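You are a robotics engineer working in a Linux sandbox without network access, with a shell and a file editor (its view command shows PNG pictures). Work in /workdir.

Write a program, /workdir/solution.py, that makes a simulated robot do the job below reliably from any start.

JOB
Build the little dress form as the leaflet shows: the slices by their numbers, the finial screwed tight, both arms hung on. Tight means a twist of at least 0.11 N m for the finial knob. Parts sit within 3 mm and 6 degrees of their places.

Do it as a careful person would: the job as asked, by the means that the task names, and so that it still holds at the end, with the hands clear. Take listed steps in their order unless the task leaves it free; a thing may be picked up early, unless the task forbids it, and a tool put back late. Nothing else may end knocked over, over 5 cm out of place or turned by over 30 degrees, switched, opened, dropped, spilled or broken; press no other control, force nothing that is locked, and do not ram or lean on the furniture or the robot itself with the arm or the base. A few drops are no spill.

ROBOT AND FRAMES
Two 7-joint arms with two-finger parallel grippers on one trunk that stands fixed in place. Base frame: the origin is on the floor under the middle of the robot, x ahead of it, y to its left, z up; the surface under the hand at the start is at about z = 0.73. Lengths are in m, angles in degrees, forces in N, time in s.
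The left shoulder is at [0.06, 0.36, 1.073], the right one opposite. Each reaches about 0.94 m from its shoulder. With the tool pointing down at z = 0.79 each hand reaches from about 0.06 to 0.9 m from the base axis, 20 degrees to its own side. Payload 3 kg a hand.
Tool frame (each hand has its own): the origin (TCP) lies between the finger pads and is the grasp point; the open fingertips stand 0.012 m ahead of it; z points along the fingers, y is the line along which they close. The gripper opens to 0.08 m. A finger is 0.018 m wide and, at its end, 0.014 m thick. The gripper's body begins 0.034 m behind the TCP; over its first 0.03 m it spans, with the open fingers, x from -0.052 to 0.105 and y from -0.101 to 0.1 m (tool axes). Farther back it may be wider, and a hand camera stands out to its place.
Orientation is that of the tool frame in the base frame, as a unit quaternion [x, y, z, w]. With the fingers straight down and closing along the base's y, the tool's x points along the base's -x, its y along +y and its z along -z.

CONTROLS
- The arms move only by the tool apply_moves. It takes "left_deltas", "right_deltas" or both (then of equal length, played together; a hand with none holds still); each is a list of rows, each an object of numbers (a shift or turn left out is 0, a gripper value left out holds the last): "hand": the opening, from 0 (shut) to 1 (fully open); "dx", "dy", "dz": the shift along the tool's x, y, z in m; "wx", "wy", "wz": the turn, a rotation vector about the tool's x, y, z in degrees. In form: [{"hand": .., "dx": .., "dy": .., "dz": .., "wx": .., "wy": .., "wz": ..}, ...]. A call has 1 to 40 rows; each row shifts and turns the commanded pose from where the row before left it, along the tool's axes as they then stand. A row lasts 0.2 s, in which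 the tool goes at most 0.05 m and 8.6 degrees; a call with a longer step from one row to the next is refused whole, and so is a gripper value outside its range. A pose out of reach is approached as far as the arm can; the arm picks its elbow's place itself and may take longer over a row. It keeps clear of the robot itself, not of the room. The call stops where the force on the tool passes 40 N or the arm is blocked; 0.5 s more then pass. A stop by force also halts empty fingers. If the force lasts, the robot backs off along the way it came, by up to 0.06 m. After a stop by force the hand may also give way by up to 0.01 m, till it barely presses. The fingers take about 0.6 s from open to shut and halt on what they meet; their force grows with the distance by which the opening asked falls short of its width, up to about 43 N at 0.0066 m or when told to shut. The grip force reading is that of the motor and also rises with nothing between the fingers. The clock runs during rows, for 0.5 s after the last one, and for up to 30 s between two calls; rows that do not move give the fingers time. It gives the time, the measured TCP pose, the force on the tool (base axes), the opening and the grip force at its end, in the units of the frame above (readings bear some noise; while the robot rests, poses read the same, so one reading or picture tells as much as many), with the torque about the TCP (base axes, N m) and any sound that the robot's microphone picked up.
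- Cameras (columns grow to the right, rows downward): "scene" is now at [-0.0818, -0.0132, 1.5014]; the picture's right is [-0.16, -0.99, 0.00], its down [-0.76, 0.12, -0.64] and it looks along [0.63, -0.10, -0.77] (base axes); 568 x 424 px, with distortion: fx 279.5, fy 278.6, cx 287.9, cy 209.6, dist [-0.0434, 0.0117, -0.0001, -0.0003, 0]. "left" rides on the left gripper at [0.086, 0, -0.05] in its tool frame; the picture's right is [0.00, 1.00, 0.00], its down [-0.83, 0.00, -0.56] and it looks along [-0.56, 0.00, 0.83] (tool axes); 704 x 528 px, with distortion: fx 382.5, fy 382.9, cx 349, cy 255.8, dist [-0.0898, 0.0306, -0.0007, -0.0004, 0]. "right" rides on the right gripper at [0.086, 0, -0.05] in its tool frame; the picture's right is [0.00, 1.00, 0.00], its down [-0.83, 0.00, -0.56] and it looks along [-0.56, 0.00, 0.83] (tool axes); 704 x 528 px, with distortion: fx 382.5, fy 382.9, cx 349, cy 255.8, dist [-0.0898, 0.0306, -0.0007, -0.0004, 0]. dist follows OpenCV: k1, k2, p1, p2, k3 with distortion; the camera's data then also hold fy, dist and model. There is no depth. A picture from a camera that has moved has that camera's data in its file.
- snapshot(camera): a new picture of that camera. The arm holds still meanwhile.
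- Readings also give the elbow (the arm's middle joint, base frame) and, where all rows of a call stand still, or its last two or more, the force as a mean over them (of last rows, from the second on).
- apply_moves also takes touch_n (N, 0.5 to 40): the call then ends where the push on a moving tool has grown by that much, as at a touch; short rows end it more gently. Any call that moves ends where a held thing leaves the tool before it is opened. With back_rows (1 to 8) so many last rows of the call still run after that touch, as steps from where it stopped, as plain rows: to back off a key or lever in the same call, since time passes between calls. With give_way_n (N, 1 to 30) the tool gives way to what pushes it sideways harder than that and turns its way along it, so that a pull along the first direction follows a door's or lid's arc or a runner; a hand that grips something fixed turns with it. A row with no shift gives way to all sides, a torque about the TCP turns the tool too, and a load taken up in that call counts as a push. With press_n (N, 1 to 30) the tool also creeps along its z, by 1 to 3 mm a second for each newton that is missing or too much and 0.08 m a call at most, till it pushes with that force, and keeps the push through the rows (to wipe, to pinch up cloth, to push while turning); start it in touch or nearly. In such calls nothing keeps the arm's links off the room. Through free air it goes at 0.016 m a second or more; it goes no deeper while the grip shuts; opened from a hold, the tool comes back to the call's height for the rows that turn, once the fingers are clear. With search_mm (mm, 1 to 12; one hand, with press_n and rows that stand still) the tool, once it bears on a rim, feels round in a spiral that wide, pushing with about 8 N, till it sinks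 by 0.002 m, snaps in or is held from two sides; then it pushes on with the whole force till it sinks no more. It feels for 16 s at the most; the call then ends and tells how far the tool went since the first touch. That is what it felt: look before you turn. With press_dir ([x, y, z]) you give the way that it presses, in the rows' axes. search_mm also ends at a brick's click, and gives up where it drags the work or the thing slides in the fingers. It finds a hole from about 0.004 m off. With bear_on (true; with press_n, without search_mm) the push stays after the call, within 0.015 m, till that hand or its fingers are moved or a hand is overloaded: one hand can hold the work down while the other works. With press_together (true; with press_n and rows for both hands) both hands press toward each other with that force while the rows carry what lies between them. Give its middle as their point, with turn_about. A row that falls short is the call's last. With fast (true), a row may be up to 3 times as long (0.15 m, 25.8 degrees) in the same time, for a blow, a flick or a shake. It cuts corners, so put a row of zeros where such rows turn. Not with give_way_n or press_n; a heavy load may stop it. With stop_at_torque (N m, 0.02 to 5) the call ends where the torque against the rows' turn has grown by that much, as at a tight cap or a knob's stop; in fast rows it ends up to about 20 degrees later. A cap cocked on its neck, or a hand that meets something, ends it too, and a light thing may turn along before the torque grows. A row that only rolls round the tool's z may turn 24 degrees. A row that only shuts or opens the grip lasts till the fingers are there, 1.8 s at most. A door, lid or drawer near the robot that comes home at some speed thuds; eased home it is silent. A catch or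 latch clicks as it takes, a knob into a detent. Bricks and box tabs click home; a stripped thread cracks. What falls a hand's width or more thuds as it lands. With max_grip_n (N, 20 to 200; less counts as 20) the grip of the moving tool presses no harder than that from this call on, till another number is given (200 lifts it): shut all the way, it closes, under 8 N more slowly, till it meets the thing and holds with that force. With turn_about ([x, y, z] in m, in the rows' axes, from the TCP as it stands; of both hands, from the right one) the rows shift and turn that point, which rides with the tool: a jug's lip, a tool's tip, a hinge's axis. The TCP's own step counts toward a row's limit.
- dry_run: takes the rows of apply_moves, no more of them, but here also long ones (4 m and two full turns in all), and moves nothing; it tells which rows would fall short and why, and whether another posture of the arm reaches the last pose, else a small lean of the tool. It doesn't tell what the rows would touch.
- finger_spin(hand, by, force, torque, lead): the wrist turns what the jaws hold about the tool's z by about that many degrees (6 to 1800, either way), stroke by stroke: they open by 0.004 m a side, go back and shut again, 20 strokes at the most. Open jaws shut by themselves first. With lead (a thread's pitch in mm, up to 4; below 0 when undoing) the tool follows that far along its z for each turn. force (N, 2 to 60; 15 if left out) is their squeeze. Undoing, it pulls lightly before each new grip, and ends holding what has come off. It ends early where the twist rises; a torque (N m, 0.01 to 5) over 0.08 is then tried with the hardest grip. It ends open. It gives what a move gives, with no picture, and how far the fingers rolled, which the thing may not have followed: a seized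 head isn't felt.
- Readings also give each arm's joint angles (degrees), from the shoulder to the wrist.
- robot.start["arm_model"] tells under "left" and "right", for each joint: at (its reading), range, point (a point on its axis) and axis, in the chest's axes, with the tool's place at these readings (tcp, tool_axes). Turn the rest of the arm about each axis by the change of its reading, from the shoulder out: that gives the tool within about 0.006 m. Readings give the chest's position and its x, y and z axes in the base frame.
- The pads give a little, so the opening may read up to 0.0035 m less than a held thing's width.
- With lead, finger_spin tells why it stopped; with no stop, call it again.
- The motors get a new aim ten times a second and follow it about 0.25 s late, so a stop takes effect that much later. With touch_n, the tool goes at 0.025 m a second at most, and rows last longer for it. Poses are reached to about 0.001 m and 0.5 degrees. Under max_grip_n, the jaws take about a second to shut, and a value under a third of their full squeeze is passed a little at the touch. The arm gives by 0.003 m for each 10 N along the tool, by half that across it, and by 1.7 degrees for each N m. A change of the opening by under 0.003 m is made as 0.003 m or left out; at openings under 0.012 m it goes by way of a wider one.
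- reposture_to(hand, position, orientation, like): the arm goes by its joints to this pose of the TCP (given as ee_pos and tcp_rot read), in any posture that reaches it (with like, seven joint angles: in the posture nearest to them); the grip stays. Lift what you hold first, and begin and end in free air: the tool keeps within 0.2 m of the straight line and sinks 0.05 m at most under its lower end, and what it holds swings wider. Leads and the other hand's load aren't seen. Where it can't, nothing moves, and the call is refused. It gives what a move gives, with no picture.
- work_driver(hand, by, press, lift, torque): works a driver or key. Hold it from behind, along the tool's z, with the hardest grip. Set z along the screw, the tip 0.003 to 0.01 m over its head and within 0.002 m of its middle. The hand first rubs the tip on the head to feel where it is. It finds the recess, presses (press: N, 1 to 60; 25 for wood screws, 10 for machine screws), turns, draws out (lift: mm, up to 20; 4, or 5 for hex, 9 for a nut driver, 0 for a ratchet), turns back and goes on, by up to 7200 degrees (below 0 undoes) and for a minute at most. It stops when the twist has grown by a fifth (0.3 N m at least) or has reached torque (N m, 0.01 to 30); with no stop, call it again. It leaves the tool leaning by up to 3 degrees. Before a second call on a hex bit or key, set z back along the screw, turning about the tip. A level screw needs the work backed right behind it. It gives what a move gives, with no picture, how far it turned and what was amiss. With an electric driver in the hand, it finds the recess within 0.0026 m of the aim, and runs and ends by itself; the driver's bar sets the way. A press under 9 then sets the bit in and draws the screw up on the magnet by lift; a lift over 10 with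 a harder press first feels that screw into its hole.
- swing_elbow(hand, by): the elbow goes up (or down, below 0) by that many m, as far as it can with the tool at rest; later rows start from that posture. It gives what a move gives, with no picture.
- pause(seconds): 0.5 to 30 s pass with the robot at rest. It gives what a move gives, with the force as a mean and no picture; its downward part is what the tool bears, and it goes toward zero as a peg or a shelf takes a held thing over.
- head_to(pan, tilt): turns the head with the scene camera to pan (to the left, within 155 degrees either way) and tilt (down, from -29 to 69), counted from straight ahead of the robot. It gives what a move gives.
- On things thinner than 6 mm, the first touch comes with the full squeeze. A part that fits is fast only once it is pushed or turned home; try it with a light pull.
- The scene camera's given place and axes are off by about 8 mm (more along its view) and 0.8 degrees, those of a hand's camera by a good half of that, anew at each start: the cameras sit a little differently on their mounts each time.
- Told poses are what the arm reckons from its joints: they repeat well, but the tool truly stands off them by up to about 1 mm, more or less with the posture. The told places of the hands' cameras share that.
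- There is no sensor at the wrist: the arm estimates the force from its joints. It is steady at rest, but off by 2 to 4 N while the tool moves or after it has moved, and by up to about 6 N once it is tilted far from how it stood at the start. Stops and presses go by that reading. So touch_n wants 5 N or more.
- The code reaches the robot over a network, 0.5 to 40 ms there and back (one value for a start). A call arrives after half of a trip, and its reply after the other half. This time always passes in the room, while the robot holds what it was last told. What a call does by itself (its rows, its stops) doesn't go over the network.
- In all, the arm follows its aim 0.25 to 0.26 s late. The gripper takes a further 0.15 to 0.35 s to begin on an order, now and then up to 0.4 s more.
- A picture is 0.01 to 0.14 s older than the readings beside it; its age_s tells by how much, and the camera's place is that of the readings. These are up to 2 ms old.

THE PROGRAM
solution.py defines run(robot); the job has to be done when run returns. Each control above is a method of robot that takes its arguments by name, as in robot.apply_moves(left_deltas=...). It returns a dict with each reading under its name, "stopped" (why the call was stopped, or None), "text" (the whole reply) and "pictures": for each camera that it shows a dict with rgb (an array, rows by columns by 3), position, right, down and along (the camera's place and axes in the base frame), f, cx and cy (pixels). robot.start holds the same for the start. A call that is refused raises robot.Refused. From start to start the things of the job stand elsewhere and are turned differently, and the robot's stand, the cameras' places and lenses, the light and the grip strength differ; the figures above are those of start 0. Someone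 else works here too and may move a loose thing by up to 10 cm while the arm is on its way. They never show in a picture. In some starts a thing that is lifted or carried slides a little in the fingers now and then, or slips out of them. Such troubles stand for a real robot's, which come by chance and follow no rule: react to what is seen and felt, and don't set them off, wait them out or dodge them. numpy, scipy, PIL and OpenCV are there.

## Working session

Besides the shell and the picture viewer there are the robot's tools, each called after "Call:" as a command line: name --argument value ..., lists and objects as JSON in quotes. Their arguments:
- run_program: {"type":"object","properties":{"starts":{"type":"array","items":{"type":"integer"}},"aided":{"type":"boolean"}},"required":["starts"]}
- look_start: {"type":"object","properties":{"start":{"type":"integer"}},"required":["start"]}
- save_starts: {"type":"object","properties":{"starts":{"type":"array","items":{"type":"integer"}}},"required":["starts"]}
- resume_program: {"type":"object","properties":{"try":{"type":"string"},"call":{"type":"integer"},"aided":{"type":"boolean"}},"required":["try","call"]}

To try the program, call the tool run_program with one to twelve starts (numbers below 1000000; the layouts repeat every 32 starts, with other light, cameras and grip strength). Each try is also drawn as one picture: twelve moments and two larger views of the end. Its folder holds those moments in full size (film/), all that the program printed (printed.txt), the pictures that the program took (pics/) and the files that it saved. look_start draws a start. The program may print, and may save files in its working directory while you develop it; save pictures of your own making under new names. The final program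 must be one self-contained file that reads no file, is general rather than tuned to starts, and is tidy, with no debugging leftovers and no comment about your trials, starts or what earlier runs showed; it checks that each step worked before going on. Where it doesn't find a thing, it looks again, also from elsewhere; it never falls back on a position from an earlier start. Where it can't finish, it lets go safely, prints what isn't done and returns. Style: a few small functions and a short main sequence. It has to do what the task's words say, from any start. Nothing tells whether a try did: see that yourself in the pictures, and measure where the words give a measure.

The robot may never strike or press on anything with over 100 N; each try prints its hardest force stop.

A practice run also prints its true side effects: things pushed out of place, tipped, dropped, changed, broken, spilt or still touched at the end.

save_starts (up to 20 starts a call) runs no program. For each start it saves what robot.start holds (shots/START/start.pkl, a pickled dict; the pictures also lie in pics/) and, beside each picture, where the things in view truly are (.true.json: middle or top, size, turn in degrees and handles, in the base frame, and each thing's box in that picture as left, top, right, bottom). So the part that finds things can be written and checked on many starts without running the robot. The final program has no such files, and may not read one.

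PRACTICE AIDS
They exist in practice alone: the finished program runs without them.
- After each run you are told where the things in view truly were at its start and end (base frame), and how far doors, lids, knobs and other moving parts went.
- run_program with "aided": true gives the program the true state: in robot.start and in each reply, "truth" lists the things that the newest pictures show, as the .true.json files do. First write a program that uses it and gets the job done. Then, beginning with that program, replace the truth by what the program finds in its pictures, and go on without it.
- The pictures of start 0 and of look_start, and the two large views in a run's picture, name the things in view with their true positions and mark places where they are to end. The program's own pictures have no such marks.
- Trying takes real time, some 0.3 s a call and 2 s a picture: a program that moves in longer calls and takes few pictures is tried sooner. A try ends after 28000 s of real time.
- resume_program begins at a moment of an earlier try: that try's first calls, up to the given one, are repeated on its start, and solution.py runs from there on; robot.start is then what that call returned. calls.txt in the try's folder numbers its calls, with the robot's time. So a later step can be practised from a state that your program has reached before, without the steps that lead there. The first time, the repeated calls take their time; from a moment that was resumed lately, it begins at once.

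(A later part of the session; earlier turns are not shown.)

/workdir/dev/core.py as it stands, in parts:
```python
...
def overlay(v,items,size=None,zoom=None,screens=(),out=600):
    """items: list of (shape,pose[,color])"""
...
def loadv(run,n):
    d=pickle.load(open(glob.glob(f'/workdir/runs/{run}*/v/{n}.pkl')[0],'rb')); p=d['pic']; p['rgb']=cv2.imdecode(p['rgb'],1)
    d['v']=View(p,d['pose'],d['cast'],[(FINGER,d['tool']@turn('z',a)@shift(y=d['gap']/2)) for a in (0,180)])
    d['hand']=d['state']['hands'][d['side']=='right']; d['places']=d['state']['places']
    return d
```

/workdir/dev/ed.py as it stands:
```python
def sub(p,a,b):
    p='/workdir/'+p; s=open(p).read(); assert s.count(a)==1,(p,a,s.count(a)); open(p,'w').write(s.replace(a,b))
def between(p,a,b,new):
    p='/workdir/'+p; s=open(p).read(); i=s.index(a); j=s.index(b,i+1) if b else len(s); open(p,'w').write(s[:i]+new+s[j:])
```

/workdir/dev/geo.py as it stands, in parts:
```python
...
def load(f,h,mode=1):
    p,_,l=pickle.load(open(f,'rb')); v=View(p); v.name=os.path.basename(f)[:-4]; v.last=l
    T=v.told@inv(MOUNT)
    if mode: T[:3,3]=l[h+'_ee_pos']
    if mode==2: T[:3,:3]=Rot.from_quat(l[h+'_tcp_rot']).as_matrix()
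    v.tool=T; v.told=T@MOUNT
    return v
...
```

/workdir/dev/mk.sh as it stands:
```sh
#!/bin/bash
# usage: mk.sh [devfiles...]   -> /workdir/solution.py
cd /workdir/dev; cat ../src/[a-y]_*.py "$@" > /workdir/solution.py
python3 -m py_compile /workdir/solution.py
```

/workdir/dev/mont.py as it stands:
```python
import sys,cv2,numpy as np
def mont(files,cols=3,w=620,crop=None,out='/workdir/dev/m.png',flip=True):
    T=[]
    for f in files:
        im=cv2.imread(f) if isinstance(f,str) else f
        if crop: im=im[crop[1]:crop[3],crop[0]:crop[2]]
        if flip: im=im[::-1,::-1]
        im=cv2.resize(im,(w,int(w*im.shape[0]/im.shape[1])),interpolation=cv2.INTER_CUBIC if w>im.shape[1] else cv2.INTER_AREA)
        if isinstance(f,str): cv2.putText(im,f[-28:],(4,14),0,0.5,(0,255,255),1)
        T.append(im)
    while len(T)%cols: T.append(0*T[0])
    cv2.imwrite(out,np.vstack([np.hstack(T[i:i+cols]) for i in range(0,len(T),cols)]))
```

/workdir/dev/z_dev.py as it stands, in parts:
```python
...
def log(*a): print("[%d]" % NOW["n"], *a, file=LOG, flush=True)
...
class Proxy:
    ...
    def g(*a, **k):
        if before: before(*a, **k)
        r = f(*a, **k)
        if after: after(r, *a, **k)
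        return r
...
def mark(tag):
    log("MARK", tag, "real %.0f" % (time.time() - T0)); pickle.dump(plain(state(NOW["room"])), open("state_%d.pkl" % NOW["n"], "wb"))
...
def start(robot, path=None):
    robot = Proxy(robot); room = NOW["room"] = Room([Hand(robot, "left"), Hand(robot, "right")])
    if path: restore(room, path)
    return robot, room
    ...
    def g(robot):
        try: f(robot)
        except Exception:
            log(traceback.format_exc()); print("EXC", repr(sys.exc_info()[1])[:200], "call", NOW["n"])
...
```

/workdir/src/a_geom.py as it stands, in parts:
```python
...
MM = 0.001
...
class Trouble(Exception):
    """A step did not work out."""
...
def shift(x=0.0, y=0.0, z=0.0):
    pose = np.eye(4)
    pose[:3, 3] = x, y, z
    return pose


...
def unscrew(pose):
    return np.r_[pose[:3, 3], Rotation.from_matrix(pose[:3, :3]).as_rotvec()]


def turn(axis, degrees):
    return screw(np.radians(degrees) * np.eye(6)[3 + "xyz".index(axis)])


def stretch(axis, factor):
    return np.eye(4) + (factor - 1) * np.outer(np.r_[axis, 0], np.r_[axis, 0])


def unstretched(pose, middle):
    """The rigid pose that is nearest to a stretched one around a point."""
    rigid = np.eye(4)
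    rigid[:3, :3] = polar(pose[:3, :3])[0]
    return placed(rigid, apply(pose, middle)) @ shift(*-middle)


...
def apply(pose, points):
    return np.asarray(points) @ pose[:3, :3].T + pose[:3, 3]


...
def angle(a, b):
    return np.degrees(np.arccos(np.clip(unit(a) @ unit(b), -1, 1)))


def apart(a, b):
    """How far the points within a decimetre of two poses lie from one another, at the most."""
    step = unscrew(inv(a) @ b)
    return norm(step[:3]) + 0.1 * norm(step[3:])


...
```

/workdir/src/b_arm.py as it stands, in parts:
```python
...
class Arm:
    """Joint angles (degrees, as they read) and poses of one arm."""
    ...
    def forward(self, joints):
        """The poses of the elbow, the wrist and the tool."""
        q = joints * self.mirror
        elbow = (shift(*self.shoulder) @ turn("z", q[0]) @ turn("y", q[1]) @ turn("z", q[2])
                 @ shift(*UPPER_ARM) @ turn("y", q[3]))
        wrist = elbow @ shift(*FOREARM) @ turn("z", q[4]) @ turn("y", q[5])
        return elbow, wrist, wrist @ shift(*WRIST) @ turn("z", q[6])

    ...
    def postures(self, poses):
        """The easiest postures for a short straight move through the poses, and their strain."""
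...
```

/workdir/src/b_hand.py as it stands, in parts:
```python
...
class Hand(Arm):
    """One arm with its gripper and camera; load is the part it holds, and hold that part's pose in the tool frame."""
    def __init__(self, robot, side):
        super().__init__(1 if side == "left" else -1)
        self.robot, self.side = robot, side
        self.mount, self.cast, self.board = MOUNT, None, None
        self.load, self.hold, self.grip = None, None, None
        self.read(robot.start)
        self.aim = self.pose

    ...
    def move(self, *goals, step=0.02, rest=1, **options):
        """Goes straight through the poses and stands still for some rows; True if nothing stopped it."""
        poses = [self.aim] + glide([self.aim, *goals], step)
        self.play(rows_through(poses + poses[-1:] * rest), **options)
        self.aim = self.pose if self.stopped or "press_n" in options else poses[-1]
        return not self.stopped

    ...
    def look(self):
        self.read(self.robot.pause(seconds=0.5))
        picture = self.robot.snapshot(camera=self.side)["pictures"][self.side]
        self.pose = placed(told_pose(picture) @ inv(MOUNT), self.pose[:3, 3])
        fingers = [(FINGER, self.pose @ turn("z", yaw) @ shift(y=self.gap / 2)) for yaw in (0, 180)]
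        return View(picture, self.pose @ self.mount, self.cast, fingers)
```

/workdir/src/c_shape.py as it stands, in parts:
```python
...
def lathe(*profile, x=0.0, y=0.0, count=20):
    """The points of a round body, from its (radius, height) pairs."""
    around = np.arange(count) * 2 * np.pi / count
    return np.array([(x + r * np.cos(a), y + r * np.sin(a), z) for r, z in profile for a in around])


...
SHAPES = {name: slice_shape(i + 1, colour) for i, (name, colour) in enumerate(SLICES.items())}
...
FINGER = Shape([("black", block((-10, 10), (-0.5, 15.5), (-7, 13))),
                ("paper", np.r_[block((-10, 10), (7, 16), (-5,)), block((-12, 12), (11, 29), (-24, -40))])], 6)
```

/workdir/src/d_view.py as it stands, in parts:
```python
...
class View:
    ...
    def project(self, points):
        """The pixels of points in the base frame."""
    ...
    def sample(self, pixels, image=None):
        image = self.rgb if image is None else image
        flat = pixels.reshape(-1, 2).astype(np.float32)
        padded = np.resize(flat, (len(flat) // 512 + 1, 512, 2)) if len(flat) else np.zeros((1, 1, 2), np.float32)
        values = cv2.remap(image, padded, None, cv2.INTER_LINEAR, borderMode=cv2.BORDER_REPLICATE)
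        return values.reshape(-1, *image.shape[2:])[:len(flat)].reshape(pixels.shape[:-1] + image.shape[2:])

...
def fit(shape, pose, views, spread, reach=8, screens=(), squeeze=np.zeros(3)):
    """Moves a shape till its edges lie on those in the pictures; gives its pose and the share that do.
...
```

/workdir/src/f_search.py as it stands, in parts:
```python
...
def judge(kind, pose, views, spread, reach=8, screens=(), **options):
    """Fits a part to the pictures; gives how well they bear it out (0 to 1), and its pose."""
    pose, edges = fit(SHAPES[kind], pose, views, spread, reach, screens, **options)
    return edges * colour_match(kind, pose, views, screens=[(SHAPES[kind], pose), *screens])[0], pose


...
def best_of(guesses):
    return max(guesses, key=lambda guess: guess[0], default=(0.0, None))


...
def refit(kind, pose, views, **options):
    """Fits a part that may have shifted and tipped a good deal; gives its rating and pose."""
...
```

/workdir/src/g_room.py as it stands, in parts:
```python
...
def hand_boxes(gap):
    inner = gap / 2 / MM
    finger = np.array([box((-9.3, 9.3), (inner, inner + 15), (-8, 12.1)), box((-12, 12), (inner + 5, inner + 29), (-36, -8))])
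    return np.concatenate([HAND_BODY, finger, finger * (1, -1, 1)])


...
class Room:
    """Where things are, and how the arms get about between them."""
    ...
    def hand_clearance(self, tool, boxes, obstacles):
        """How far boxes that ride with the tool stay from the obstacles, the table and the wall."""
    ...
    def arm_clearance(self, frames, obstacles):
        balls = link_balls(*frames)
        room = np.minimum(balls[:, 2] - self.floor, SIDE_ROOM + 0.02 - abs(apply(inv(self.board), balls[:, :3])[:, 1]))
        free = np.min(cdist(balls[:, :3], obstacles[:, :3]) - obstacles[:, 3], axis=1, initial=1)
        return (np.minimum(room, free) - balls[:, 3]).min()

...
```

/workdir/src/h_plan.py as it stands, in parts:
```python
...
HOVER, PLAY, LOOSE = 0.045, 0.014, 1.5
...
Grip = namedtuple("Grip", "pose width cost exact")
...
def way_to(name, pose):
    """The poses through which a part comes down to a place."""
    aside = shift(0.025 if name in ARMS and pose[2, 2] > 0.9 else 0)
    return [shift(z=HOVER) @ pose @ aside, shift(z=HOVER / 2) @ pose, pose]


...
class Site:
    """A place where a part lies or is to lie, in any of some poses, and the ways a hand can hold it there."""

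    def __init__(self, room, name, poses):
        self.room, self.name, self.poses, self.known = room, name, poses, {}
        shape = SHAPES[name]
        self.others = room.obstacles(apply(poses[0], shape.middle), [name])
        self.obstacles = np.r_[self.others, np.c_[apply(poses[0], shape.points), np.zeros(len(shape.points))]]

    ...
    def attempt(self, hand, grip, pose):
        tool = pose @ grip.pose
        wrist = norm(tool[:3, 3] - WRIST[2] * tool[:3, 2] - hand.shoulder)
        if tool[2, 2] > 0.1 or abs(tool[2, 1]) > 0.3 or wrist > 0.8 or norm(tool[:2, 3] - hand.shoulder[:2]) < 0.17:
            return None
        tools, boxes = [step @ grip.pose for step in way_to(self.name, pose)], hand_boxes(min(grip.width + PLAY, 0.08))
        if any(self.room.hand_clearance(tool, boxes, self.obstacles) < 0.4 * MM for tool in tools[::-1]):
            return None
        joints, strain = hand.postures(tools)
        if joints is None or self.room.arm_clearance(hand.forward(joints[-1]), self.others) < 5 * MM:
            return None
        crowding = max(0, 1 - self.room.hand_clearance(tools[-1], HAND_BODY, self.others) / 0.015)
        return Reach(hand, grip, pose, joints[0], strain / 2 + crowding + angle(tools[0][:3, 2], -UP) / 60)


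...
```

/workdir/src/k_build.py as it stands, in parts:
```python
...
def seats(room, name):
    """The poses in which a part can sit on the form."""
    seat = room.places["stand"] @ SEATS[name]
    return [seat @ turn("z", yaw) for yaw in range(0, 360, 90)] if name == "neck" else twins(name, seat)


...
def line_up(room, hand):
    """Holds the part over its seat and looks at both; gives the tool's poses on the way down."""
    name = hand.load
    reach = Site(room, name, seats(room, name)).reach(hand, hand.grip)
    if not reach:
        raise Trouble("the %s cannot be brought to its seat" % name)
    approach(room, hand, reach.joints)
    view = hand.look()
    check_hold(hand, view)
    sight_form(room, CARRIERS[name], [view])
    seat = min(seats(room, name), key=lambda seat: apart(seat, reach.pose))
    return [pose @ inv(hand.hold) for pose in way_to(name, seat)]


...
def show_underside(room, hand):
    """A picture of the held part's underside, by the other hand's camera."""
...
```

View /workdir/dev/m.png

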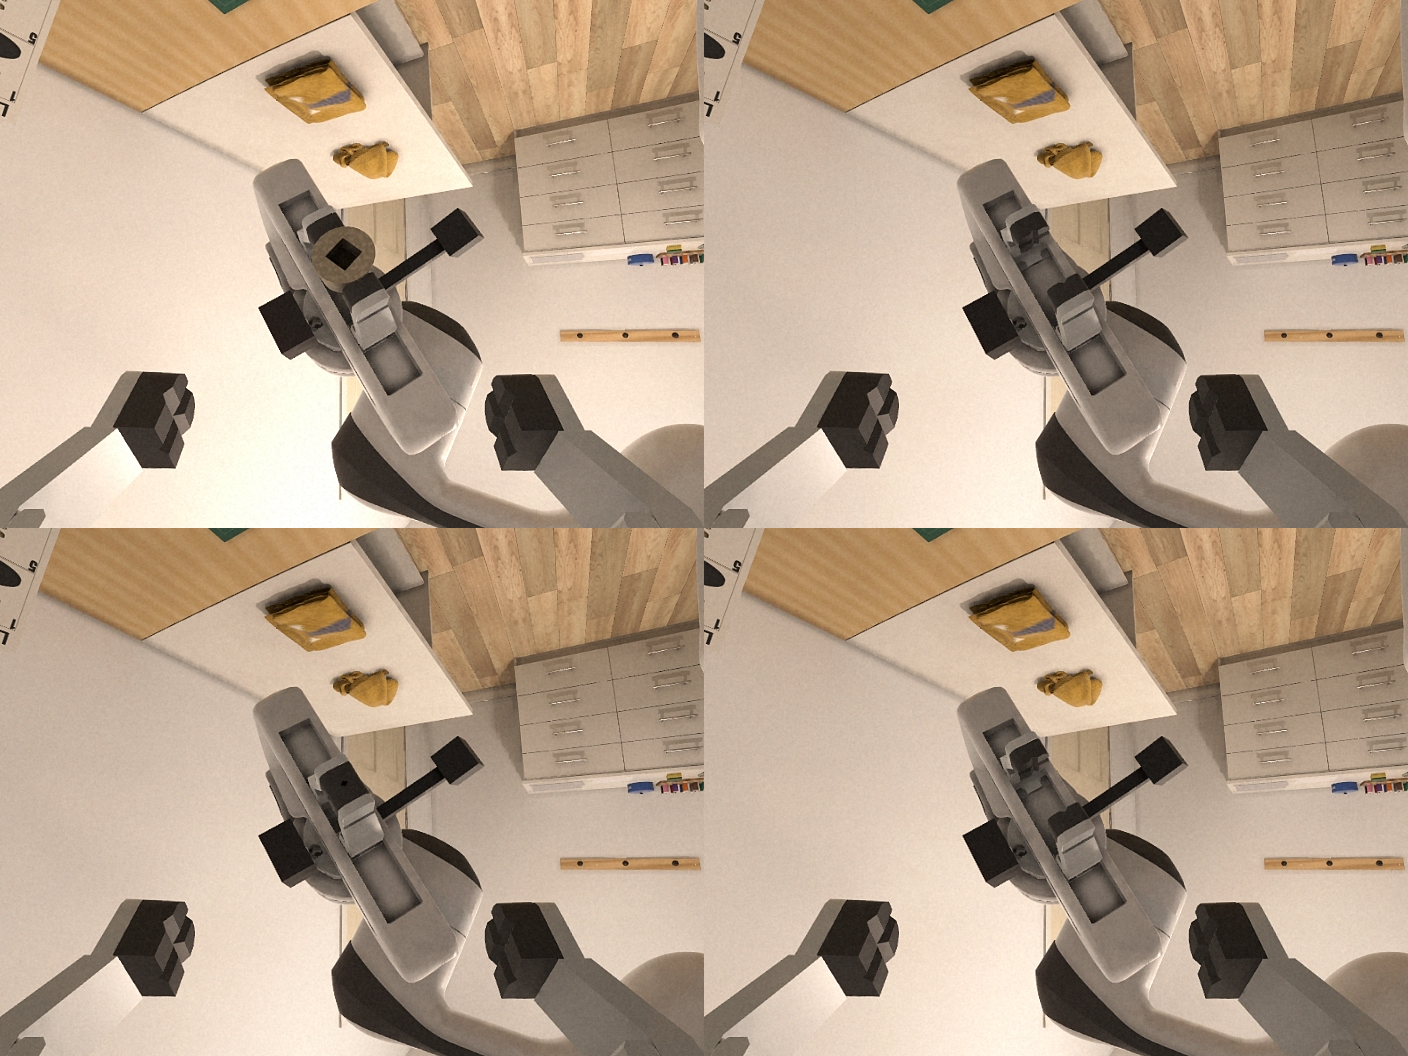

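```bash
cd /workdir/dev; cat > t25.py <<'EOF'
from core import *
d=loadv('017',269); v=d['v']; h=d['state']['hands'][0]; T=h['pose']
best=[]
for yaw in range(0,90,10):
    r,p=judge('neck',T@stretch((0,1,0),0.92)@h['hold']@turn('z',yaw),[v],(3,3,3,5,5,5),8,squeeze=T[:3,1])
    q=unstretched(p,SHAPES['neck'].middle); print(yaw,'%.2f'%r,'s %.3f'%np.linalg.det(p),unscrew(inv(T@h['hold'])@q)*[1e3,1e3,1e3,57.3,57.3,57.3]); best.append((r,p))
p=best_of(best)[1]
d2=loadv('016',262); v2=d2['v']; T2=d2['tool']; h2=d2['hand']
r,p2=refit('neck',T2@stretch((0,1,0),.92)@h2['hold'],[v2],squeeze=T2[:3,1])
cv2.imwrite('m.png',np.vstack([np.hstack([overlay(v,[(SHAPES['neck'],p)],size=110),overlay(v,[(SHAPES['neck'],p,(0,0,0))],size=300)]),np.hstack([overlay(v2,[(SHAPES['neck'],p2)],size=260),overlay(loadv('017',273)['v'],[(SHAPES['neck'],p,(0,0,0))],size=160)])]))
EOF
python3 t25.py
```

```text
0 0.22 s 0.908 [-0.26  0.56  1.24 -1.68  1.91 -1.35]
10 0.21 s 0.908 [-0.19  0.56  1.13 -0.86  1.58  8.99]
20 0.24 s 0.908 [-0.19  0.56  1.1  -1.05  2.06 18.99]
30 0.28 s 0.907 [-0.17  0.49  1.08 -1.48  2.63 28.85]
40 0.28 s 0.906 [-0.2   0.5   1.12 -1.2   2.84 38.94]
50 0.23 s 0.907 [-0.17  0.55  1.13 -0.28  1.74 53.65]
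60 0.27 s 0.906 [-0.17  0.46  0.89 -0.54  2.89 63.38]
70 0.24 s 0.910 [-0.2   0.52  1.03  0.13  1.31 69.24]
80 0.25 s 0.907 [-0.2   0.48  0.96 -0.19  2.82 74.12]
```

View /workdir/dev/m.png

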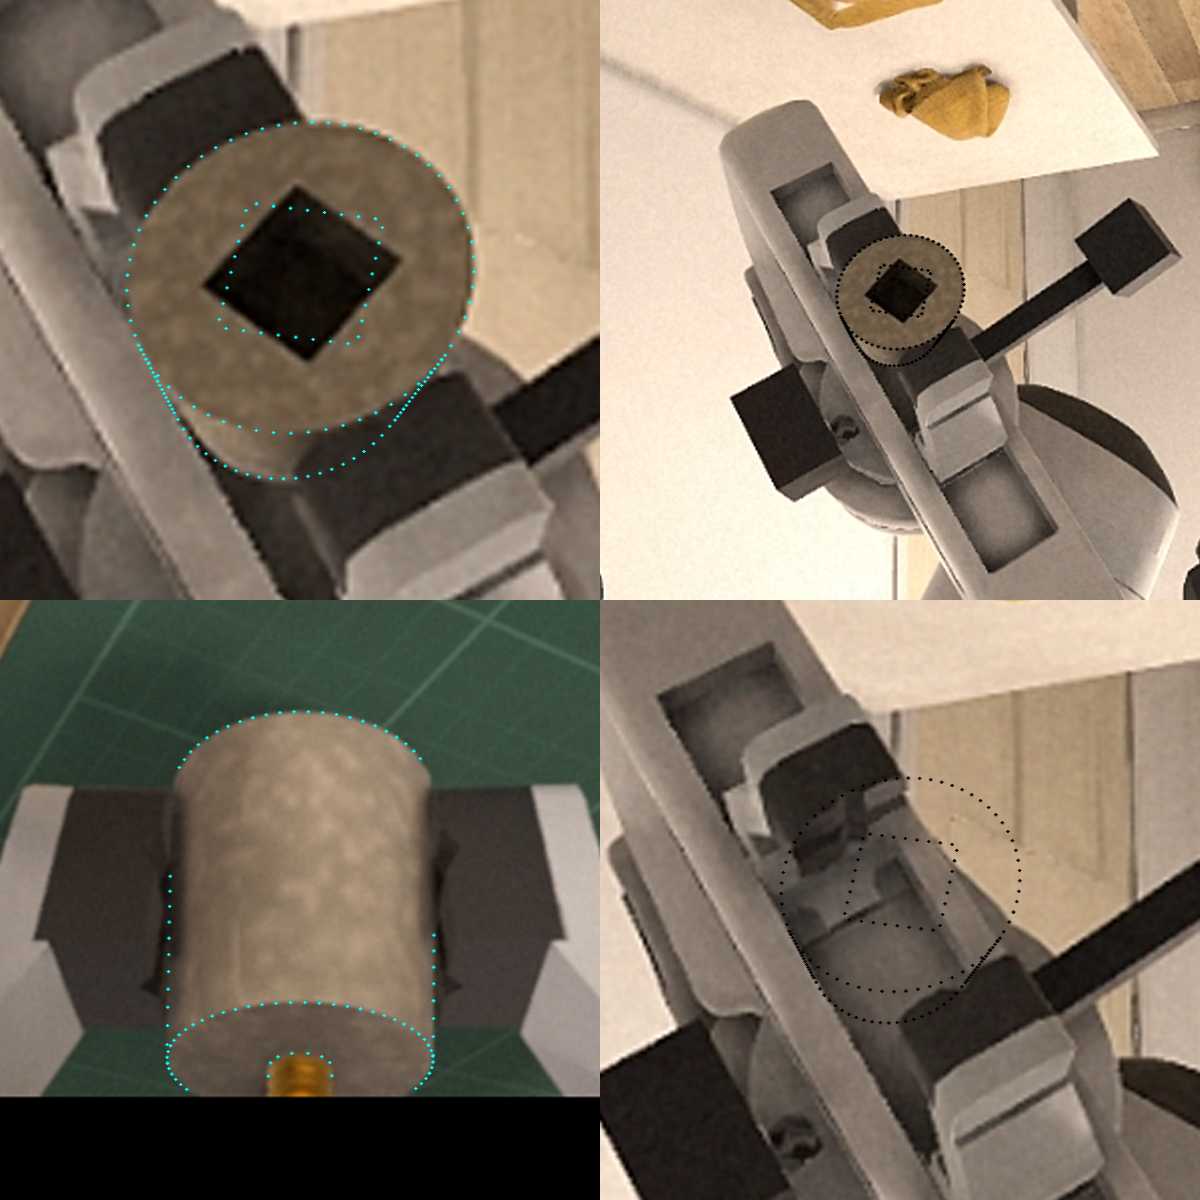

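```bash
cd /workdir; for r in 014 015; do grep "search_mm\|went since" runs/${r}_start0/log.txt | sed 's/.press_dir.: \[[^]]*\]//; s/err \[[^]]*\]//; s/; the commanded.*//' | cut -c1-220; done; grep -B1 -A6 "MARK over \(hip\|shoulder\)" runs/016_start0/log.txt | cut -c1-200 | grep -v judge
```

```text
[64]    apply_moves the right tool went since the first touch: [-0.0004, 0.0005, -0.0092] | stopped in row 4 (right hand): it sank and bears again, or is held from two sides
[64]   move r {'press_n': 10, 'search_mm': 3}  F[3.  0.7 1.7] M[-0.01  0.24  0.08] gap 36.5/28
[90]    apply_moves the right tool went since the first touch: [-0.0035, -0.0022, 0.0009] | stopped in row 4 (right hand): it sank and bears again, or is held from two sides
[90]   move r {'press_n': 10, 'search_mm': 3}  F[ 2.6  0.2 -0.8] M[0.05 0.2  0.07] gap 32.9/27
[118]    apply_moves the right tool went since the first touch: [-0.0002, -0.0008, -0.0079] | stopped in row 4 (right hand): it sank and bears again, or is held from two sides
[118]   move r {'press_n': 10, 'search_mm': 3}  F[1.5 0.1 4.3] M[ 0.12  0.13 -0.18] gap 36.5/29
[148]    apply_moves the left tool went since the first touch: [0.0009, -0.0001, -0.0071] | stopped in row 4 (left hand): it sank and bears again, or is held from two sides
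[148]   move l {'press_n': 10, 'search_mm': 3}  F[-0.4  1.1  6.5] M[-0.1   0.27  0.13] gap 36.5/26
[178]    apply_moves the right tool went since the first touch: [0.0023, 0.0012, -0.0078] | stopped in row 4 (right hand): it sank and bears again, or is held from two sides
[178]   move r {'press_n': 10, 'search_mm': 3}  F[ 0.4 -0.1  4.7] M[-0.18  0.03 -0.03] gap 36.5/29
[208]    apply_moves the left tool went since the first touch: [0.0006, 0.0012, -0.0022]
[208]   move l {'press_n': 10, 'search_mm': 3}  F[-2.2  0.3  6.7] M[-0.23  0.28  0.18] gap 36.5/26
[239]    apply_moves the right tool went since the first touch: [-0.0011, 0.0009, -0.0071] | stopped in row 4 (right hand): it sank and bears again, or is held from two sides
[239]   move r {'press_n': 10, 'search_mm': 3}  F[3.8 0.4 3.6] M[-0.03  0.38 -0.22] gap 36.5/28
[60]    apply_moves the right tool went since the first touch: [0.0024, 0.0005, -0.0003]
[60]   move r {'press_n': 10, 'search_mm': 3, }  F[-7.7 -1.9  8.4] M[0.17 0.24 0.1 ] gap 33.6/29
[82]    apply_moves the right tool went since the first touch: [0.0001, 0.0024, -0.0006]
[82]   move r {'press_n': 10, 'search_mm': 3, }  F[ 0.1 -2.6  8. ] M[ 0.19  0.31 -0.15] gap 32.9/26
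[106]    apply_moves the right tool went since the first touch: [0.0001, 0.0024, -0.0011]
[106]   move r {'press_n': 10, 'search_mm': 3, }  F[ 2.6 -0.7  1.8] M[ 0.11  0.25 -0.01] gap 32.4/27
[143]    apply_moves the left tool went since the first touch: [-0.0017, 0.002, -0.0017]
[143]   move l {'press_n': 10, 'search_mm': 3, }  F[-1.1 -2.   7.8] M[-0.3   0.2   0.04] gap 33.1/28
[169]    apply_moves the right tool went since the first touch: [-0.0017, 0.0008, -0.0017]
[169]   move r {'press_n': 10, 'search_mm': 3, }  F[ 2.7 -1.   7.1] M[-0.01  0.18 -0.04] gap 32.6/27
[195]    apply_moves the left tool went since the first touch: [-0.0012, 0.0023, -0.0029]
[195]   move l {'press_n': 10, 'search_mm': 3, }  F[-0.6  0.3  9.4] M[0.1  0.16 0.14] gap 32.6/27
[222]    apply_moves the right tool went since the first touch: [-0.0017, -0.0004, -0.0008]
[222]   move r {'press_n': 10, 'search_mm': 3, }  F[ 2.2 -3.7  7.3] M[0.   0.17 0.09] gap 32.4/27
[246]    apply_moves the right tool went since the first touch: [-0.0013, 0.0019, -0.001] | stopped in row 4 (right hand): it sank and bears again, or is held from two sides
[246]   move r {'press_n': 10, 'search_mm': 3, }  F[ 1.7 -2.3  5.5] M[ 0.31  0.25 -0.15] gap 10.1/23
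[80] MARK over hip real 49
[81]   move r {} err [ 0.13 -0.24  0.03 -0.01 -0.15 -0.08] F[ 2.5 -2.   1. ] M[ 0.15  0.2  -0.08] gap 33.1/26
[82]   move r {'touch_n': 6} err [ 0.33 -0.04  0.93 -0.01 -0.15 -0.08] F[ 2.9 -0.6  1. ] M[ 0.18  0.24 -0.17] gap 33.1/26
[83]   fingers 40 {} F[ 2.7 -0.6  1.2] M[ 0.16  0.26 -0.17] gap 40.1/0
[84]   move r {'touch_n': 7} err [ 0.33  0.06  1.33 -0.11 -0.1  -0.08] F[ 1.9 -1.3  5. ] M[0.06 0.33 0.  ] gap 40.1/0
[84] HEIGHT hip 7.931470018071929 -1.668529981928124
[85]   fingers 52 {} F[ 2.9 -0.4  3.9] M[0.11 0.27 0.  ] gap 50.9/0
--
[239] MARK over shoulder real 311
[240]   move r {} err [ 0.17  0.03  0.05 -0.02  0.2   0.12] F[ 2.7 -1.4  1.4] M[ 0.2   0.27 -0.19] gap 9.6/28
[241]   move r {'touch_n': 6} err [ 0.37 -0.07  0.75 -0.02  0.2   0.12] F[4.4 0.1 1.4] M[0.06 0.43 0.08] gap 9.6/27
[242]   fingers 14 {} F[4.9 0.  1.5] M[0.07 0.57 0.1 ] gap 13.7/0
[243]   move r {'touch_n': 7} err [ 0.07  0.13  1.15  0.03 -0.27  0.23] F[ 2.4 -1.   3.6] M[0.22 0.46 0.02] gap 13.7/0
[243] HEIGHT shoulder 7.749190289737196 -1.8508097102628573
[244]   fingers 26 {} F[ 2.5 -1.5  3.9] M[0.22 0.39 0.05] gap 25.7/0
```

```bash
cd /workdir/dev; cat > t25.py <<'EOF'
from core import *
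d=loadv('017',269); v=d['v']; h=d['state']['hands'][0]; T=h['pose']
fingers=[(FINGER,T@turn('z',a)@shift(y=.0132)) for a in (0,180)]
for scr in ((),fingers):
  for yaw0 in (0,30,60):
    r,p=judge('neck',T@stretch((0,1,0),0.92)@h['hold']@turn('z',yaw0),[v],(3,3,3,1,1,1),8,scr,squeeze=T[:3,1])
    ring=lathe(*[(r,0) for r in (6.5,7,7.5,8,8.5)],count=72)*MM
    b=v.sample(v.project(apply(p,ring))).sum(1); w=np.exp(4j*np.arctan2(ring[:,1],ring[:,0]))
    hm=(b*w).mean()/b.mean(); yaw=np.degrees(np.angle(hm))/4
    r2,p2=judge('neck',p@turn('z',yaw),[v],(3,3,3,3,3,3),4,scr,squeeze=T[:3,1])
    f=lambda p: unscrew(inv(T@h['hold'])@unstretched(p,SHAPES['neck'].middle))*[1e3,1e3,1e3,57.3,57.3,57.3]
    print('%.2f %.2f'%(r,r2),'%.2f'%abs(hm),f(p@turn('z',yaw)),f(p2))
cv2.imwrite('m.png',np.hstack([overlay(v,[(SHAPES['neck'],p@turn('z',yaw))],size=80),overlay(v,[(SHAPES['neck'],p2)],size=80)]))
EOF
python3 t25.py
```

```text
0.22 0.25 0.23 [ -0.18   0.61   1.29  -0.07   0.21 -21.45] [ -0.26   0.67   1.5   -0.37   0.59 -21.39]
0.27 0.25 0.22 [-0.13  0.6   1.27  0.01  0.28 68.57] [-0.27  0.68  1.52  0.14  0.74 68.61]
0.26 0.25 0.23 [-0.16  0.55  1.11  0.1   0.18 68.52] [-0.25  0.65  1.43  0.17  0.69 68.58]
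0.21 0.27 0.23 [ -0.19   0.57   1.15   0.09   0.12 -21.41] [ -0.27   0.65   1.47   0.15   0.32 -21.34]
0.28 0.26 0.22 [-0.15  0.55  1.17  0.09  0.02 68.6 ] [-0.28  0.66  1.49  0.34  0.13 68.66]
0.27 0.26 0.22 [-0.17  0.49  0.99  0.12  0.08 68.55] [-0.27  0.65  1.45  0.37  0.13 68.63]
```

View /workdir/dev/m.png

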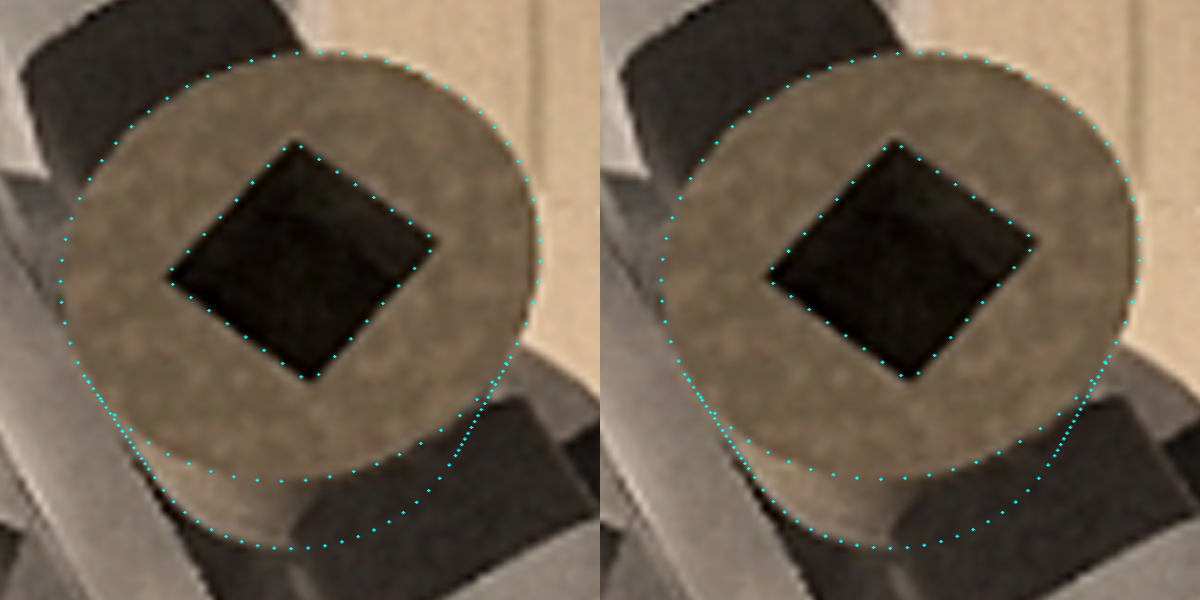

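```bash
cd /workdir/dev; cat >> ../src/k_build.py <<'EOF'


def find_socket(room, hand):
    """Notes how the neck's square socket is turned in the fingers."""
    view, ring = show_underside(room, hand), lathe(*[(radius, 0) for radius in (6.5, 7.2, 7.9, 8.6)], count=72) * MM
    squashed = hand.pose @ stretch((0, 1, 0), (hand.gap + MM) / hand.grip.width) @ hand.hold
    pose = fit(SHAPES["neck"], squashed, [view], (3, 3, 3, 1, 1, 1), 10, squeeze=hand.pose[:3, 1])[0]
    brightness = view.sample(view.project(apply(pose, ring))).sum(1)
    squareness = brightness @ np.exp(4j * np.arctan2(ring[:, 1], ring[:, 0])) / brightness.sum()
    if abs(squareness) < 0.1:
        raise Trouble("the neck's socket is not seen")
    yaw = turn("z", np.angle(squareness, deg=True) / 4)
    hand.hold, hand.grip = hand.hold @ yaw, hand.grip._replace(pose=inv(yaw) @ hand.grip.pose)
EOF
cat > e3.py <<'EOF'

@guarded
def run(robot):
    robot, room = start(robot, "/workdir/dev/st.pkl")
    hand = [h for h in room.hands if h.load][0]
    find_socket(room, hand); mark("shown")
    for k, off in enumerate(((0, 0), (0.0007, 0), (0, -0.0007))):
        way = line_up(room, hand); mark("lined")
        way = [shift(*off) @ w for w in way]; H = lambda t: log("HEIGHT", t, ((hand.pose - way[2])[:3, 3] * 1e3).round(1))
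        hand.move(*way[:2], rest=2)
        hand.move(shift(z=-2 * MM) @ way[2], step=2 * MM, touch_n=6); H("touch")
        hand.look()
        hand.move(rest=4, press_n=10, search_mm=2); H("search")
        hand.look()
        hand.move(shift(z=0.03) @ hand.pose, step=0.005)
EOF
./mk.sh z_dev.py e3.py
```

```text
(no output)
```

Call:
resume_program --try "016_start0" --call 262 --aided true

```text
start 0: the program ran to its end; ended at 385 s after 7 calls; force stops 0; side effects: df neck is still touched; picture: runs/018_start0/film.png
truly, at the start (base frame, m): dress form stand middle [0.596, -0.096, 0.78], turned 40.0 degrees; hem slice middle [0.623, -0.276, 0.753], turned -39.0 degrees; hip slice middle [0.463, 0.282, 0.753], turned 21.0 degrees; belly slice middle [0.55, -0.446, 0.753], turned 95.0 degrees; waist slice middle [0.712, 0.051, 0.753], turned 111.0 degrees; midriff slice middle [0.505, -0.322, 0.753], turned -78.0 degrees; rib slice middle [0.697, 0.18, 0.753], turned 104.0 degrees; bust slice middle [0.554, 0.1, 0.753], turned 158.0 degrees; shoulder slice middle [0.434, -0.504, 0.754], turned 157.0 degrees; form neck middle [0.442, -0.236, 0.759], turned 100.0 degrees; neck disc middle [0.46, -0.11, 0.749], turned -90.0 degrees; form arm middle [0.675, -0.515, 0.797], turned -90.0 degrees; form arm middle [0.675, -0.415, 0.797], turned 90.0 degrees; finial knob middle [0.382, -0.011, 0.741], turned -176.0 degrees; dress form leaflet middle [0.895, -0.084, 0.863], turned -88.0 degrees; green work board middle [0.575, -0.11, 0.782], turned -90.0 degrees
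truly, at the end (base frame, m): dress form stand middle [0.596, -0.096, 0.78], turned 40.0 degrees; hem slice middle [0.595, -0.095, 0.828], turned 41.0 degrees; hip slice middle [0.595, -0.095, 0.848], turned 41.0 degrees; belly slice middle [0.595, -0.095, 0.868], turned 41.0 degrees; waist slice middle [0.597, -0.097, 0.888], turned 40.0 degrees; midriff slice middle [0.598, -0.098, 0.907], turned 40.0 degrees; rib slice middle [0.598, -0.098, 0.927], turned 40.0 degrees; bust slice middle [0.599, -0.098, 0.947], turned 38.0 degrees; shoulder slice middle [0.596, -0.096, 0.968], turned 39.0 degrees; form neck middle [0.36, 0.117, 1.253], turned 137.0 degrees; neck disc middle [0.46, -0.11, 0.749], turned -90.0 degrees; form arm middle [0.675, -0.514, 0.797], turned -90.0 degrees; form arm middle [0.675, -0.415, 0.797], turned 90.0 degrees; finial knob middle [0.382, -0.011, 0.741], turned -176.0 degrees
EXC Trouble('the neck cannot be brought to its seat') call 269
```

```bash
cd /workdir/dev; cat >> core.py <<'EOF'
def mkhand(side):
    h=Hand.__new__(Hand); Arm.__init__(h,1 if side=='left' else -1); h.side=side; h.gap=.08; h.load=None; h.joints=h.rest; return h
def load_room(run,n):
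    s=pickle.load(open(glob.glob(f'/workdir/runs/{run}*/state_{n}.pkl')[0],'rb')); room=Room([mkhand('left'),mkhand('right')])
    room.places,room.board,room.floor=s['places'],s['board'],s['floor']; room.__dict__.update(s['extra'])
    for h,d in zip(room.hands,s['hands']): h.__dict__.update(d); h.grip=h.grip and Grip(*h.grip)
    return room
EOF
cat > t26.py <<'EOF'
from core import *
room=load_room('018',269); hand=room.hands[0]; S=Site(room,'neck',seats(room,'neck')); g=hand.grip
print(g.pose)
for pose in S.poses:
    tools=[st@g.pose for st in way_to('neck',pose)]; b=hand_boxes(g.width+PLAY)
    j,st=hand.postures(tools)
    print([round(room.hand_clearance(t,b,S.obstacles)*1e3,2) for t in tools], st, j is not None and room.arm_clearance(hand.forward(j[-1]),S.others))
EOF
python3 t26.py
```

```text
[[-0.93 -0.37  0.    0.  ]
 [-0.37  0.93  0.    0.  ]
 [-0.    0.   -1.    0.01]
 [ 0.    0.    0.    1.  ]]
[np.float64(21.41), np.float64(9.42), np.float64(0.4)] 0.3812227611876588 0.08750998685369024
[np.float64(21.25), np.float64(9.42), np.float64(0.3)] 0.018388505996725472 0.08750998685369024
[np.float64(21.41), np.float64(9.42), np.float64(0.4)] 0.0006824820911435561 0.08750998685369024
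[np.float64(21.25), np.float64(9.42), np.float64(0.3)] 0.0006872015842999214 0.08750998685369005
```

```bash
cd /workdir/dev; python3 - <<'EOF'
from ed import *
sub('src/h_plan.py','''    def __init__(self, room, name, poses):
        self.room, self.name, self.poses, self.known = room, name, poses, {}''','''    def __init__(self, room, name, poses, margin=0.4 * MM):
        self.room, self.name, self.poses, self.margin, self.known = room, name, poses, margin, {}''')
sub('src/h_plan.py','self.obstacles) < 0.4 * MM for','self.obstacles) < self.margin for')
sub('src/k_build.py','Site(room, name, seats(room, name)).reach','Site(room, name, seats(room, name), -MM).reach')
EOF
./mk.sh z_dev.py e3.py
```

```text
(no output)
```

Call:
resume_program --try "016_start0" --call 262 --aided true

```text
start 0: the program ran to its end; ended at 450 s after 43 calls; force stops 0; side effects: df neck is still touched; picture: runs/019_start0/film.png
truly, at the start (base frame, m): dress form stand middle [0.596, -0.096, 0.78], turned 40.0 degrees; hem slice middle [0.623, -0.276, 0.753], turned -39.0 degrees; hip slice middle [0.463, 0.282, 0.753], turned 21.0 degrees; belly slice middle [0.55, -0.446, 0.753], turned 95.0 degrees; waist slice middle [0.712, 0.051, 0.753], turned 111.0 degrees; midriff slice middle [0.505, -0.322, 0.753], turned -78.0 degrees; rib slice middle [0.697, 0.18, 0.753], turned 104.0 degrees; bust slice middle [0.554, 0.1, 0.753], turned 158.0 degrees; shoulder slice middle [0.434, -0.504, 0.754], turned 157.0 degrees; form neck middle [0.442, -0.236, 0.759], turned 100.0 degrees; neck disc middle [0.46, -0.11, 0.749], turned -90.0 degrees; form arm middle [0.675, -0.515, 0.797], turned -90.0 degrees; form arm middle [0.675, -0.415, 0.797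], turned 90.0 degrees; finial knob middle [0.382, -0.011, 0.741], turned -176.0 degrees; dress form leaflet middle [0.895, -0.084, 0.863], turned -88.0 degrees; green work board middle [0.575, -0.11, 0.782], turned -90.0 degrees
truly, at the end (base frame, m): dress form stand middle [0.596, -0.096, 0.78], turned 40.0 degrees; hem slice middle [0.595, -0.095, 0.828], turned 40.0 degrees; hip slice middle [0.595, -0.096, 0.848], turned 40.0 degrees; belly slice middle [0.595, -0.096, 0.868], turned 40.0 degrees; waist slice middle [0.596, -0.098, 0.888], turned 40.0 degrees; midriff slice middle [0.598, -0.099, 0.907], turned 40.0 degrees; rib slice middle [0.599, -0.1, 0.927], turned 40.0 degrees; bust slice middle [0.599, -0.099, 0.947], turned 39.0 degrees; shoulder slice middle [0.596, -0.096, 0.968], turned 39.0 degrees; form neck middle [0.596, -0.096, 1.016], turned 129.0 degrees; neck disc middle [0.46, -0.11, 0.749], turned -90.0 degrees; form arm middle [0.675, -0.514, 0.797], turned -90.0 degrees; form arm middle [0.675, -0.415, 0.797], turned 90.0 degrees; finial knob middle [0.382, -0.011, 0.741], turned -176.0 degrees; green work board middle [0.575, -0.11, 0.782], turned -90.0 degrees; dress form leaflet middle [0.895, -0.084, 0.863], turned -88.0 degrees
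```

```bash
cd /workdir; cat > dev/lg.sh <<'EOF'
#!/bin/bash
d=$(ls -d /workdir/runs/* | tail -1); [ -n "$1" ] && d=$(ls -d /workdir/runs/$1*)
sed 's/; the commanded.*//; s/: the force on the tool changed by as much as was asked//; s/.press_dir.: \[[^]]*\]/dir/; s/ M\[[^]]*\]//; s/  */ /g' $d/log.txt | cut -c1-200
EOF
chmod +x dev/lg.sh; dev/lg.sh
```

```text
[265] travel l [ -2. -25. 7. 136. 73. 110. -58.] dq 0.2 t 381
[267] travel r [ 60. -40. -3. 139. 0. 35. -2.] dq 1.2 t 384
[269] MARK shown real 13
[271] travel r [ -4. -42. 0. 130. 0. 92. -4.] dq 0.3 t 389
[273] travel l [40. 30. -0. 83. 0. 68. 12.] dq 0.7 t 393
[275] refit neck 0.63 s 0.913 [ 0.34 -0.03 -0.24 0.3 0.2 0.09] T [ 0.2 0.3 -0.2] yaw -178.8 tilt 0.3/0
[275] hold [-0.1 0.11 -0.49 -0.11 0.34 -0.15]
[275] judge shoulder 0.43 [ 1. 0.16 -0.31 0.01 0.02 -1.5 ] T [0.1 0.2 0. ] yaw -0.2 tilt 0.0/0
[275] MARK lined real 25
[276] move l {} err [ 0.04 0.41 0.13 0.06 -0.06 0.21] F[ 1.7 -0.1 0.7] gap 26.4/26
[277] apply_moves stopped in row 10 (left hand)
[277] move l {'touch_n': 6} err [-0.16 0.41 10.13 0.06 -0.06 0.21] F[ 0.3 0.4 -1.4] gap 28.8/28
[277] HEIGHT touch [-0.2 0.4 8.1]
[280] apply_moves the left tool went since the first touch: [-0.0003, 0.0, -0.0037] | stopped in row 4 (left hand): it sank and bears again, or is held from two sides
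[280] move l {'press_n': 10, 'search_mm': 2} err [ 0. 0. 0. 0. -0. 0.] F[ 0. -1.4 5.1] gap 29.5/27
[280] HEIGHT search [-0.3 0.3 -4.3]
[283] move l {} err [ 0.2 -0.3 -1.7 0.12 -0.02 0.04] F[ 0.5 0.2 -0.5] gap 29.5/27
[284] travel l [40. 30. -0. 82. 0. 68. 10.] dq 1.5 t 409
[286] refit neck 0.59 s 0.999 [-0. 0.13 1.9 -0.3 -0.25 0.39] T [-0.1 0.5 -0.5] yaw -179.7 tilt 0.1/0
[286] hold [-0.07 0.22 -2.39 0.03 -0.02 -0.55]
[286] judge shoulder 0.43 [ 0.21 0.02 0.08 0.01 0.03 -0.01] T [-0.7 0.3 0.1] yaw -0.3 tilt 0.0/0
[286] MARK lined real 78
[287] move l {} err [0.27 0.89 0.26 0.11 0.07 0.15] F[ 1.4 -1.6 0.2] gap 29.5/27
[288] apply_moves stopped in row 10 (left hand)
[288] move l {'touch_n': 6} err [ 0.47 0.19 11.06 0.14 0.18 0.15] F[ 0. -0.4 0.3] gap 29.5/27
[288] HEIGHT touch [0.5 0.2 9.1]
[291] apply_moves the left tool went since the first touch: [-0.0009, 0.0004, -0.0092] | stopped in row 4 (left hand): it sank and bears again, or is held from two sides
[291] move l {'press_n': 10, 'search_mm': 2} err [ 0. 0. 0. -0. 0. 0.] F[0.8 0.2 2.8] gap 29.5/28
[291] HEIGHT search [ 0.1 0.3 -1.4]
[294] move l {} err [ 0. -0.3 -1. 0.11 -0.06 0.06] F[ 0.7 -0.5 -1.3] gap 29.5/27
[295] travel l [40. 30. 0. 82. -0. 68. 10.] dq 1.9 t 422
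[297] refit neck 0.53 s 0.996 [-0.27 0.07 0.28 -0.16 -0.28 0.35] T [-0.7 1. 0. ] yaw -179.2 tilt 0.2/0
[297] hold [ 0.05 0.18 -2.53 0.03 -0.19 -0.72]
[297] judge shoulder 0.43 [ 0.6 0.17 -0.26 0.01 0.02 0.07] T [-0.1 0.4 -0.2] yaw -0.2 tilt 0.0/0
[297] MARK lined real 117
[298] move l {} err [-0.14 0.64 -0.24 0.05 0.04 0.25] F[-0.1 -1.8 -1.3] gap 29.5/27
[299] apply_moves stopped in row 14 (left hand)
[299] move l {'touch_n': 6} err [-0.04 0.44 1.76 -0.06 0.07 0.25] F[ 0.5 -0.9 1. ] gap 29.5/27
[299] HEIGHT touch [-0. 0.4 -0.2]
[302] apply_moves the left tool went since the first touch: [-0.0008, -0.0001, -0.0005]
[302] move l {'press_n': 10, 'search_mm': 2} err [ 0. 0. 0. -0. -0. -0.] F[-0.1 -1.3 8.3] gap 29.5/27
[302] HEIGHT search [-0.9 0.1 -1.5]
[305] move l {} err [-0.2 0.4 -4.3 0.15 0.61 0.8 ] F[ 2. 0.1 -0.2] gap 29.5/28
```

```bash
cd /workdir/dev; cat > e3.py <<'EOF'

@guarded
def run(robot):
    robot, room = start(robot, "/workdir/dev/st.pkl")
    hand = [h for h in room.hands if h.load][0]
    find_socket(room, hand); mark("shown")
    for k, (off, yaw, pd) in enumerate((((0.001, 0), 0, 0), ((0, -0.001), 0, 1), ((-0.0005, 0.0005), 1.5, 1), ((0, 0), 0, 1), ((-0.001, 0.0), -1.5, 0))):
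        way = line_up(room, hand); mark("lined"); true = way
        way = [shift(*off) @ w @ turn("z", yaw) for w in way]; H = lambda t: log("HEIGHT", t, ((hand.pose - true[2])[:3, 3] * 1e3).round(1), "t %.0f" % NOW["t"])
        hand.move(*way[:2], rest=2)
        hand.move(shift(z=-2 * MM) @ way[2], step=2 * MM, touch_n=6); H("touch")
        if (hand.pose - true[2])[2, 3] > 0.002:
            hand.move(rest=4, press_n=10, search_mm=2, **(dict(press_dir=(-hand.pose[2, :3]).tolist()) if pd else {})); H("search")
        if (hand.pose - true[2])[2, 3] < 0.002:
            hand.fingers(0.038); hand.hold = inv(hand.grip.pose)
            hand.move(min(seats(room, "neck"), key=lambda s: apart(s @ hand.grip.pose, hand.pose)) @ hand.grip.pose); hand.fingers(0)
        hand.move(shift(z=0.03) @ hand.pose, step=0.005)
EOF
./mk.sh z_dev.py e3.py
```

```text
(no output)
```

Call:
resume_program --try "016_start0" --call 262 --aided true

```text
start 0: the program ran to its end; ended at 476 s after 57 calls; force stops 0; side effects: df neck is still touched; picture: runs/020_start0/film.png
truly, at the start (base frame, m): dress form stand middle [0.596, -0.096, 0.78], turned 40.0 degrees; hem slice middle [0.623, -0.276, 0.753], turned -39.0 degrees; hip slice middle [0.463, 0.282, 0.753], turned 21.0 degrees; belly slice middle [0.55, -0.446, 0.753], turned 95.0 degrees; waist slice middle [0.712, 0.051, 0.753], turned 111.0 degrees; midriff slice middle [0.505, -0.322, 0.753], turned -78.0 degrees; rib slice middle [0.697, 0.18, 0.753], turned 104.0 degrees; bust slice middle [0.554, 0.1, 0.753], turned 158.0 degrees; shoulder slice middle [0.434, -0.504, 0.754], turned 157.0 degrees; form neck middle [0.442, -0.236, 0.759], turned 100.0 degrees; neck disc middle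 [0.46, -0.11, 0.749], turned -90.0 degrees; form arm middle [0.675, -0.515, 0.797], turned -90.0 degrees; form arm middle [0.675, -0.415, 0.797], turned 90.0 degrees; finial knob middle [0.382, -0.011, 0.741], turned -176.0 degrees; dress form leaflet middle [0.895, -0.084, 0.863], turned -88.0 degrees; green work board middle [0.575, -0.11, 0.782], turned -90.0 degrees
truly, at the end (base frame, m): dress form stand middle [0.596, -0.096, 0.78], turned 40.0 degrees; hem slice middle [0.595, -0.095, 0.828], turned 41.0 degrees; hip slice middle [0.595, -0.095, 0.848], turned 41.0 degrees; belly slice middle [0.596, -0.095, 0.868], turned 41.0 degrees; waist slice middle [0.597, -0.097, 0.888], turned 40.0 degrees; midriff slice middle [0.598, -0.098, 0.907], turned 40.0 degrees; rib slice middle [0.599, -0.098, 0.927], turned 40.0 degrees; bust slice middle [0.599, -0.098, 0.947], turned 40.0 degrees; shoulder slice middle [0.596, -0.095, 0.968], turned 39.0 degrees; form neck middle [0.596, -0.094, 1.02], turned 129.0 degrees; neck disc middle [0.46, -0.11, 0.749], turned -90.0 degrees; form arm middle [0.675, -0.514, 0.797], turned -90.0 degrees; form arm middle [0.675, -0.415, 0.797], turned 90.0 degrees; finial knob middle [0.382, -0.011, 0.741], turned -176.0 degrees; green work board middle [0.575, -0.11, 0.782], turned -90.0 degrees; dress form leaflet middle [0.895, -0.084, 0.863], turned -88.0 degrees
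```

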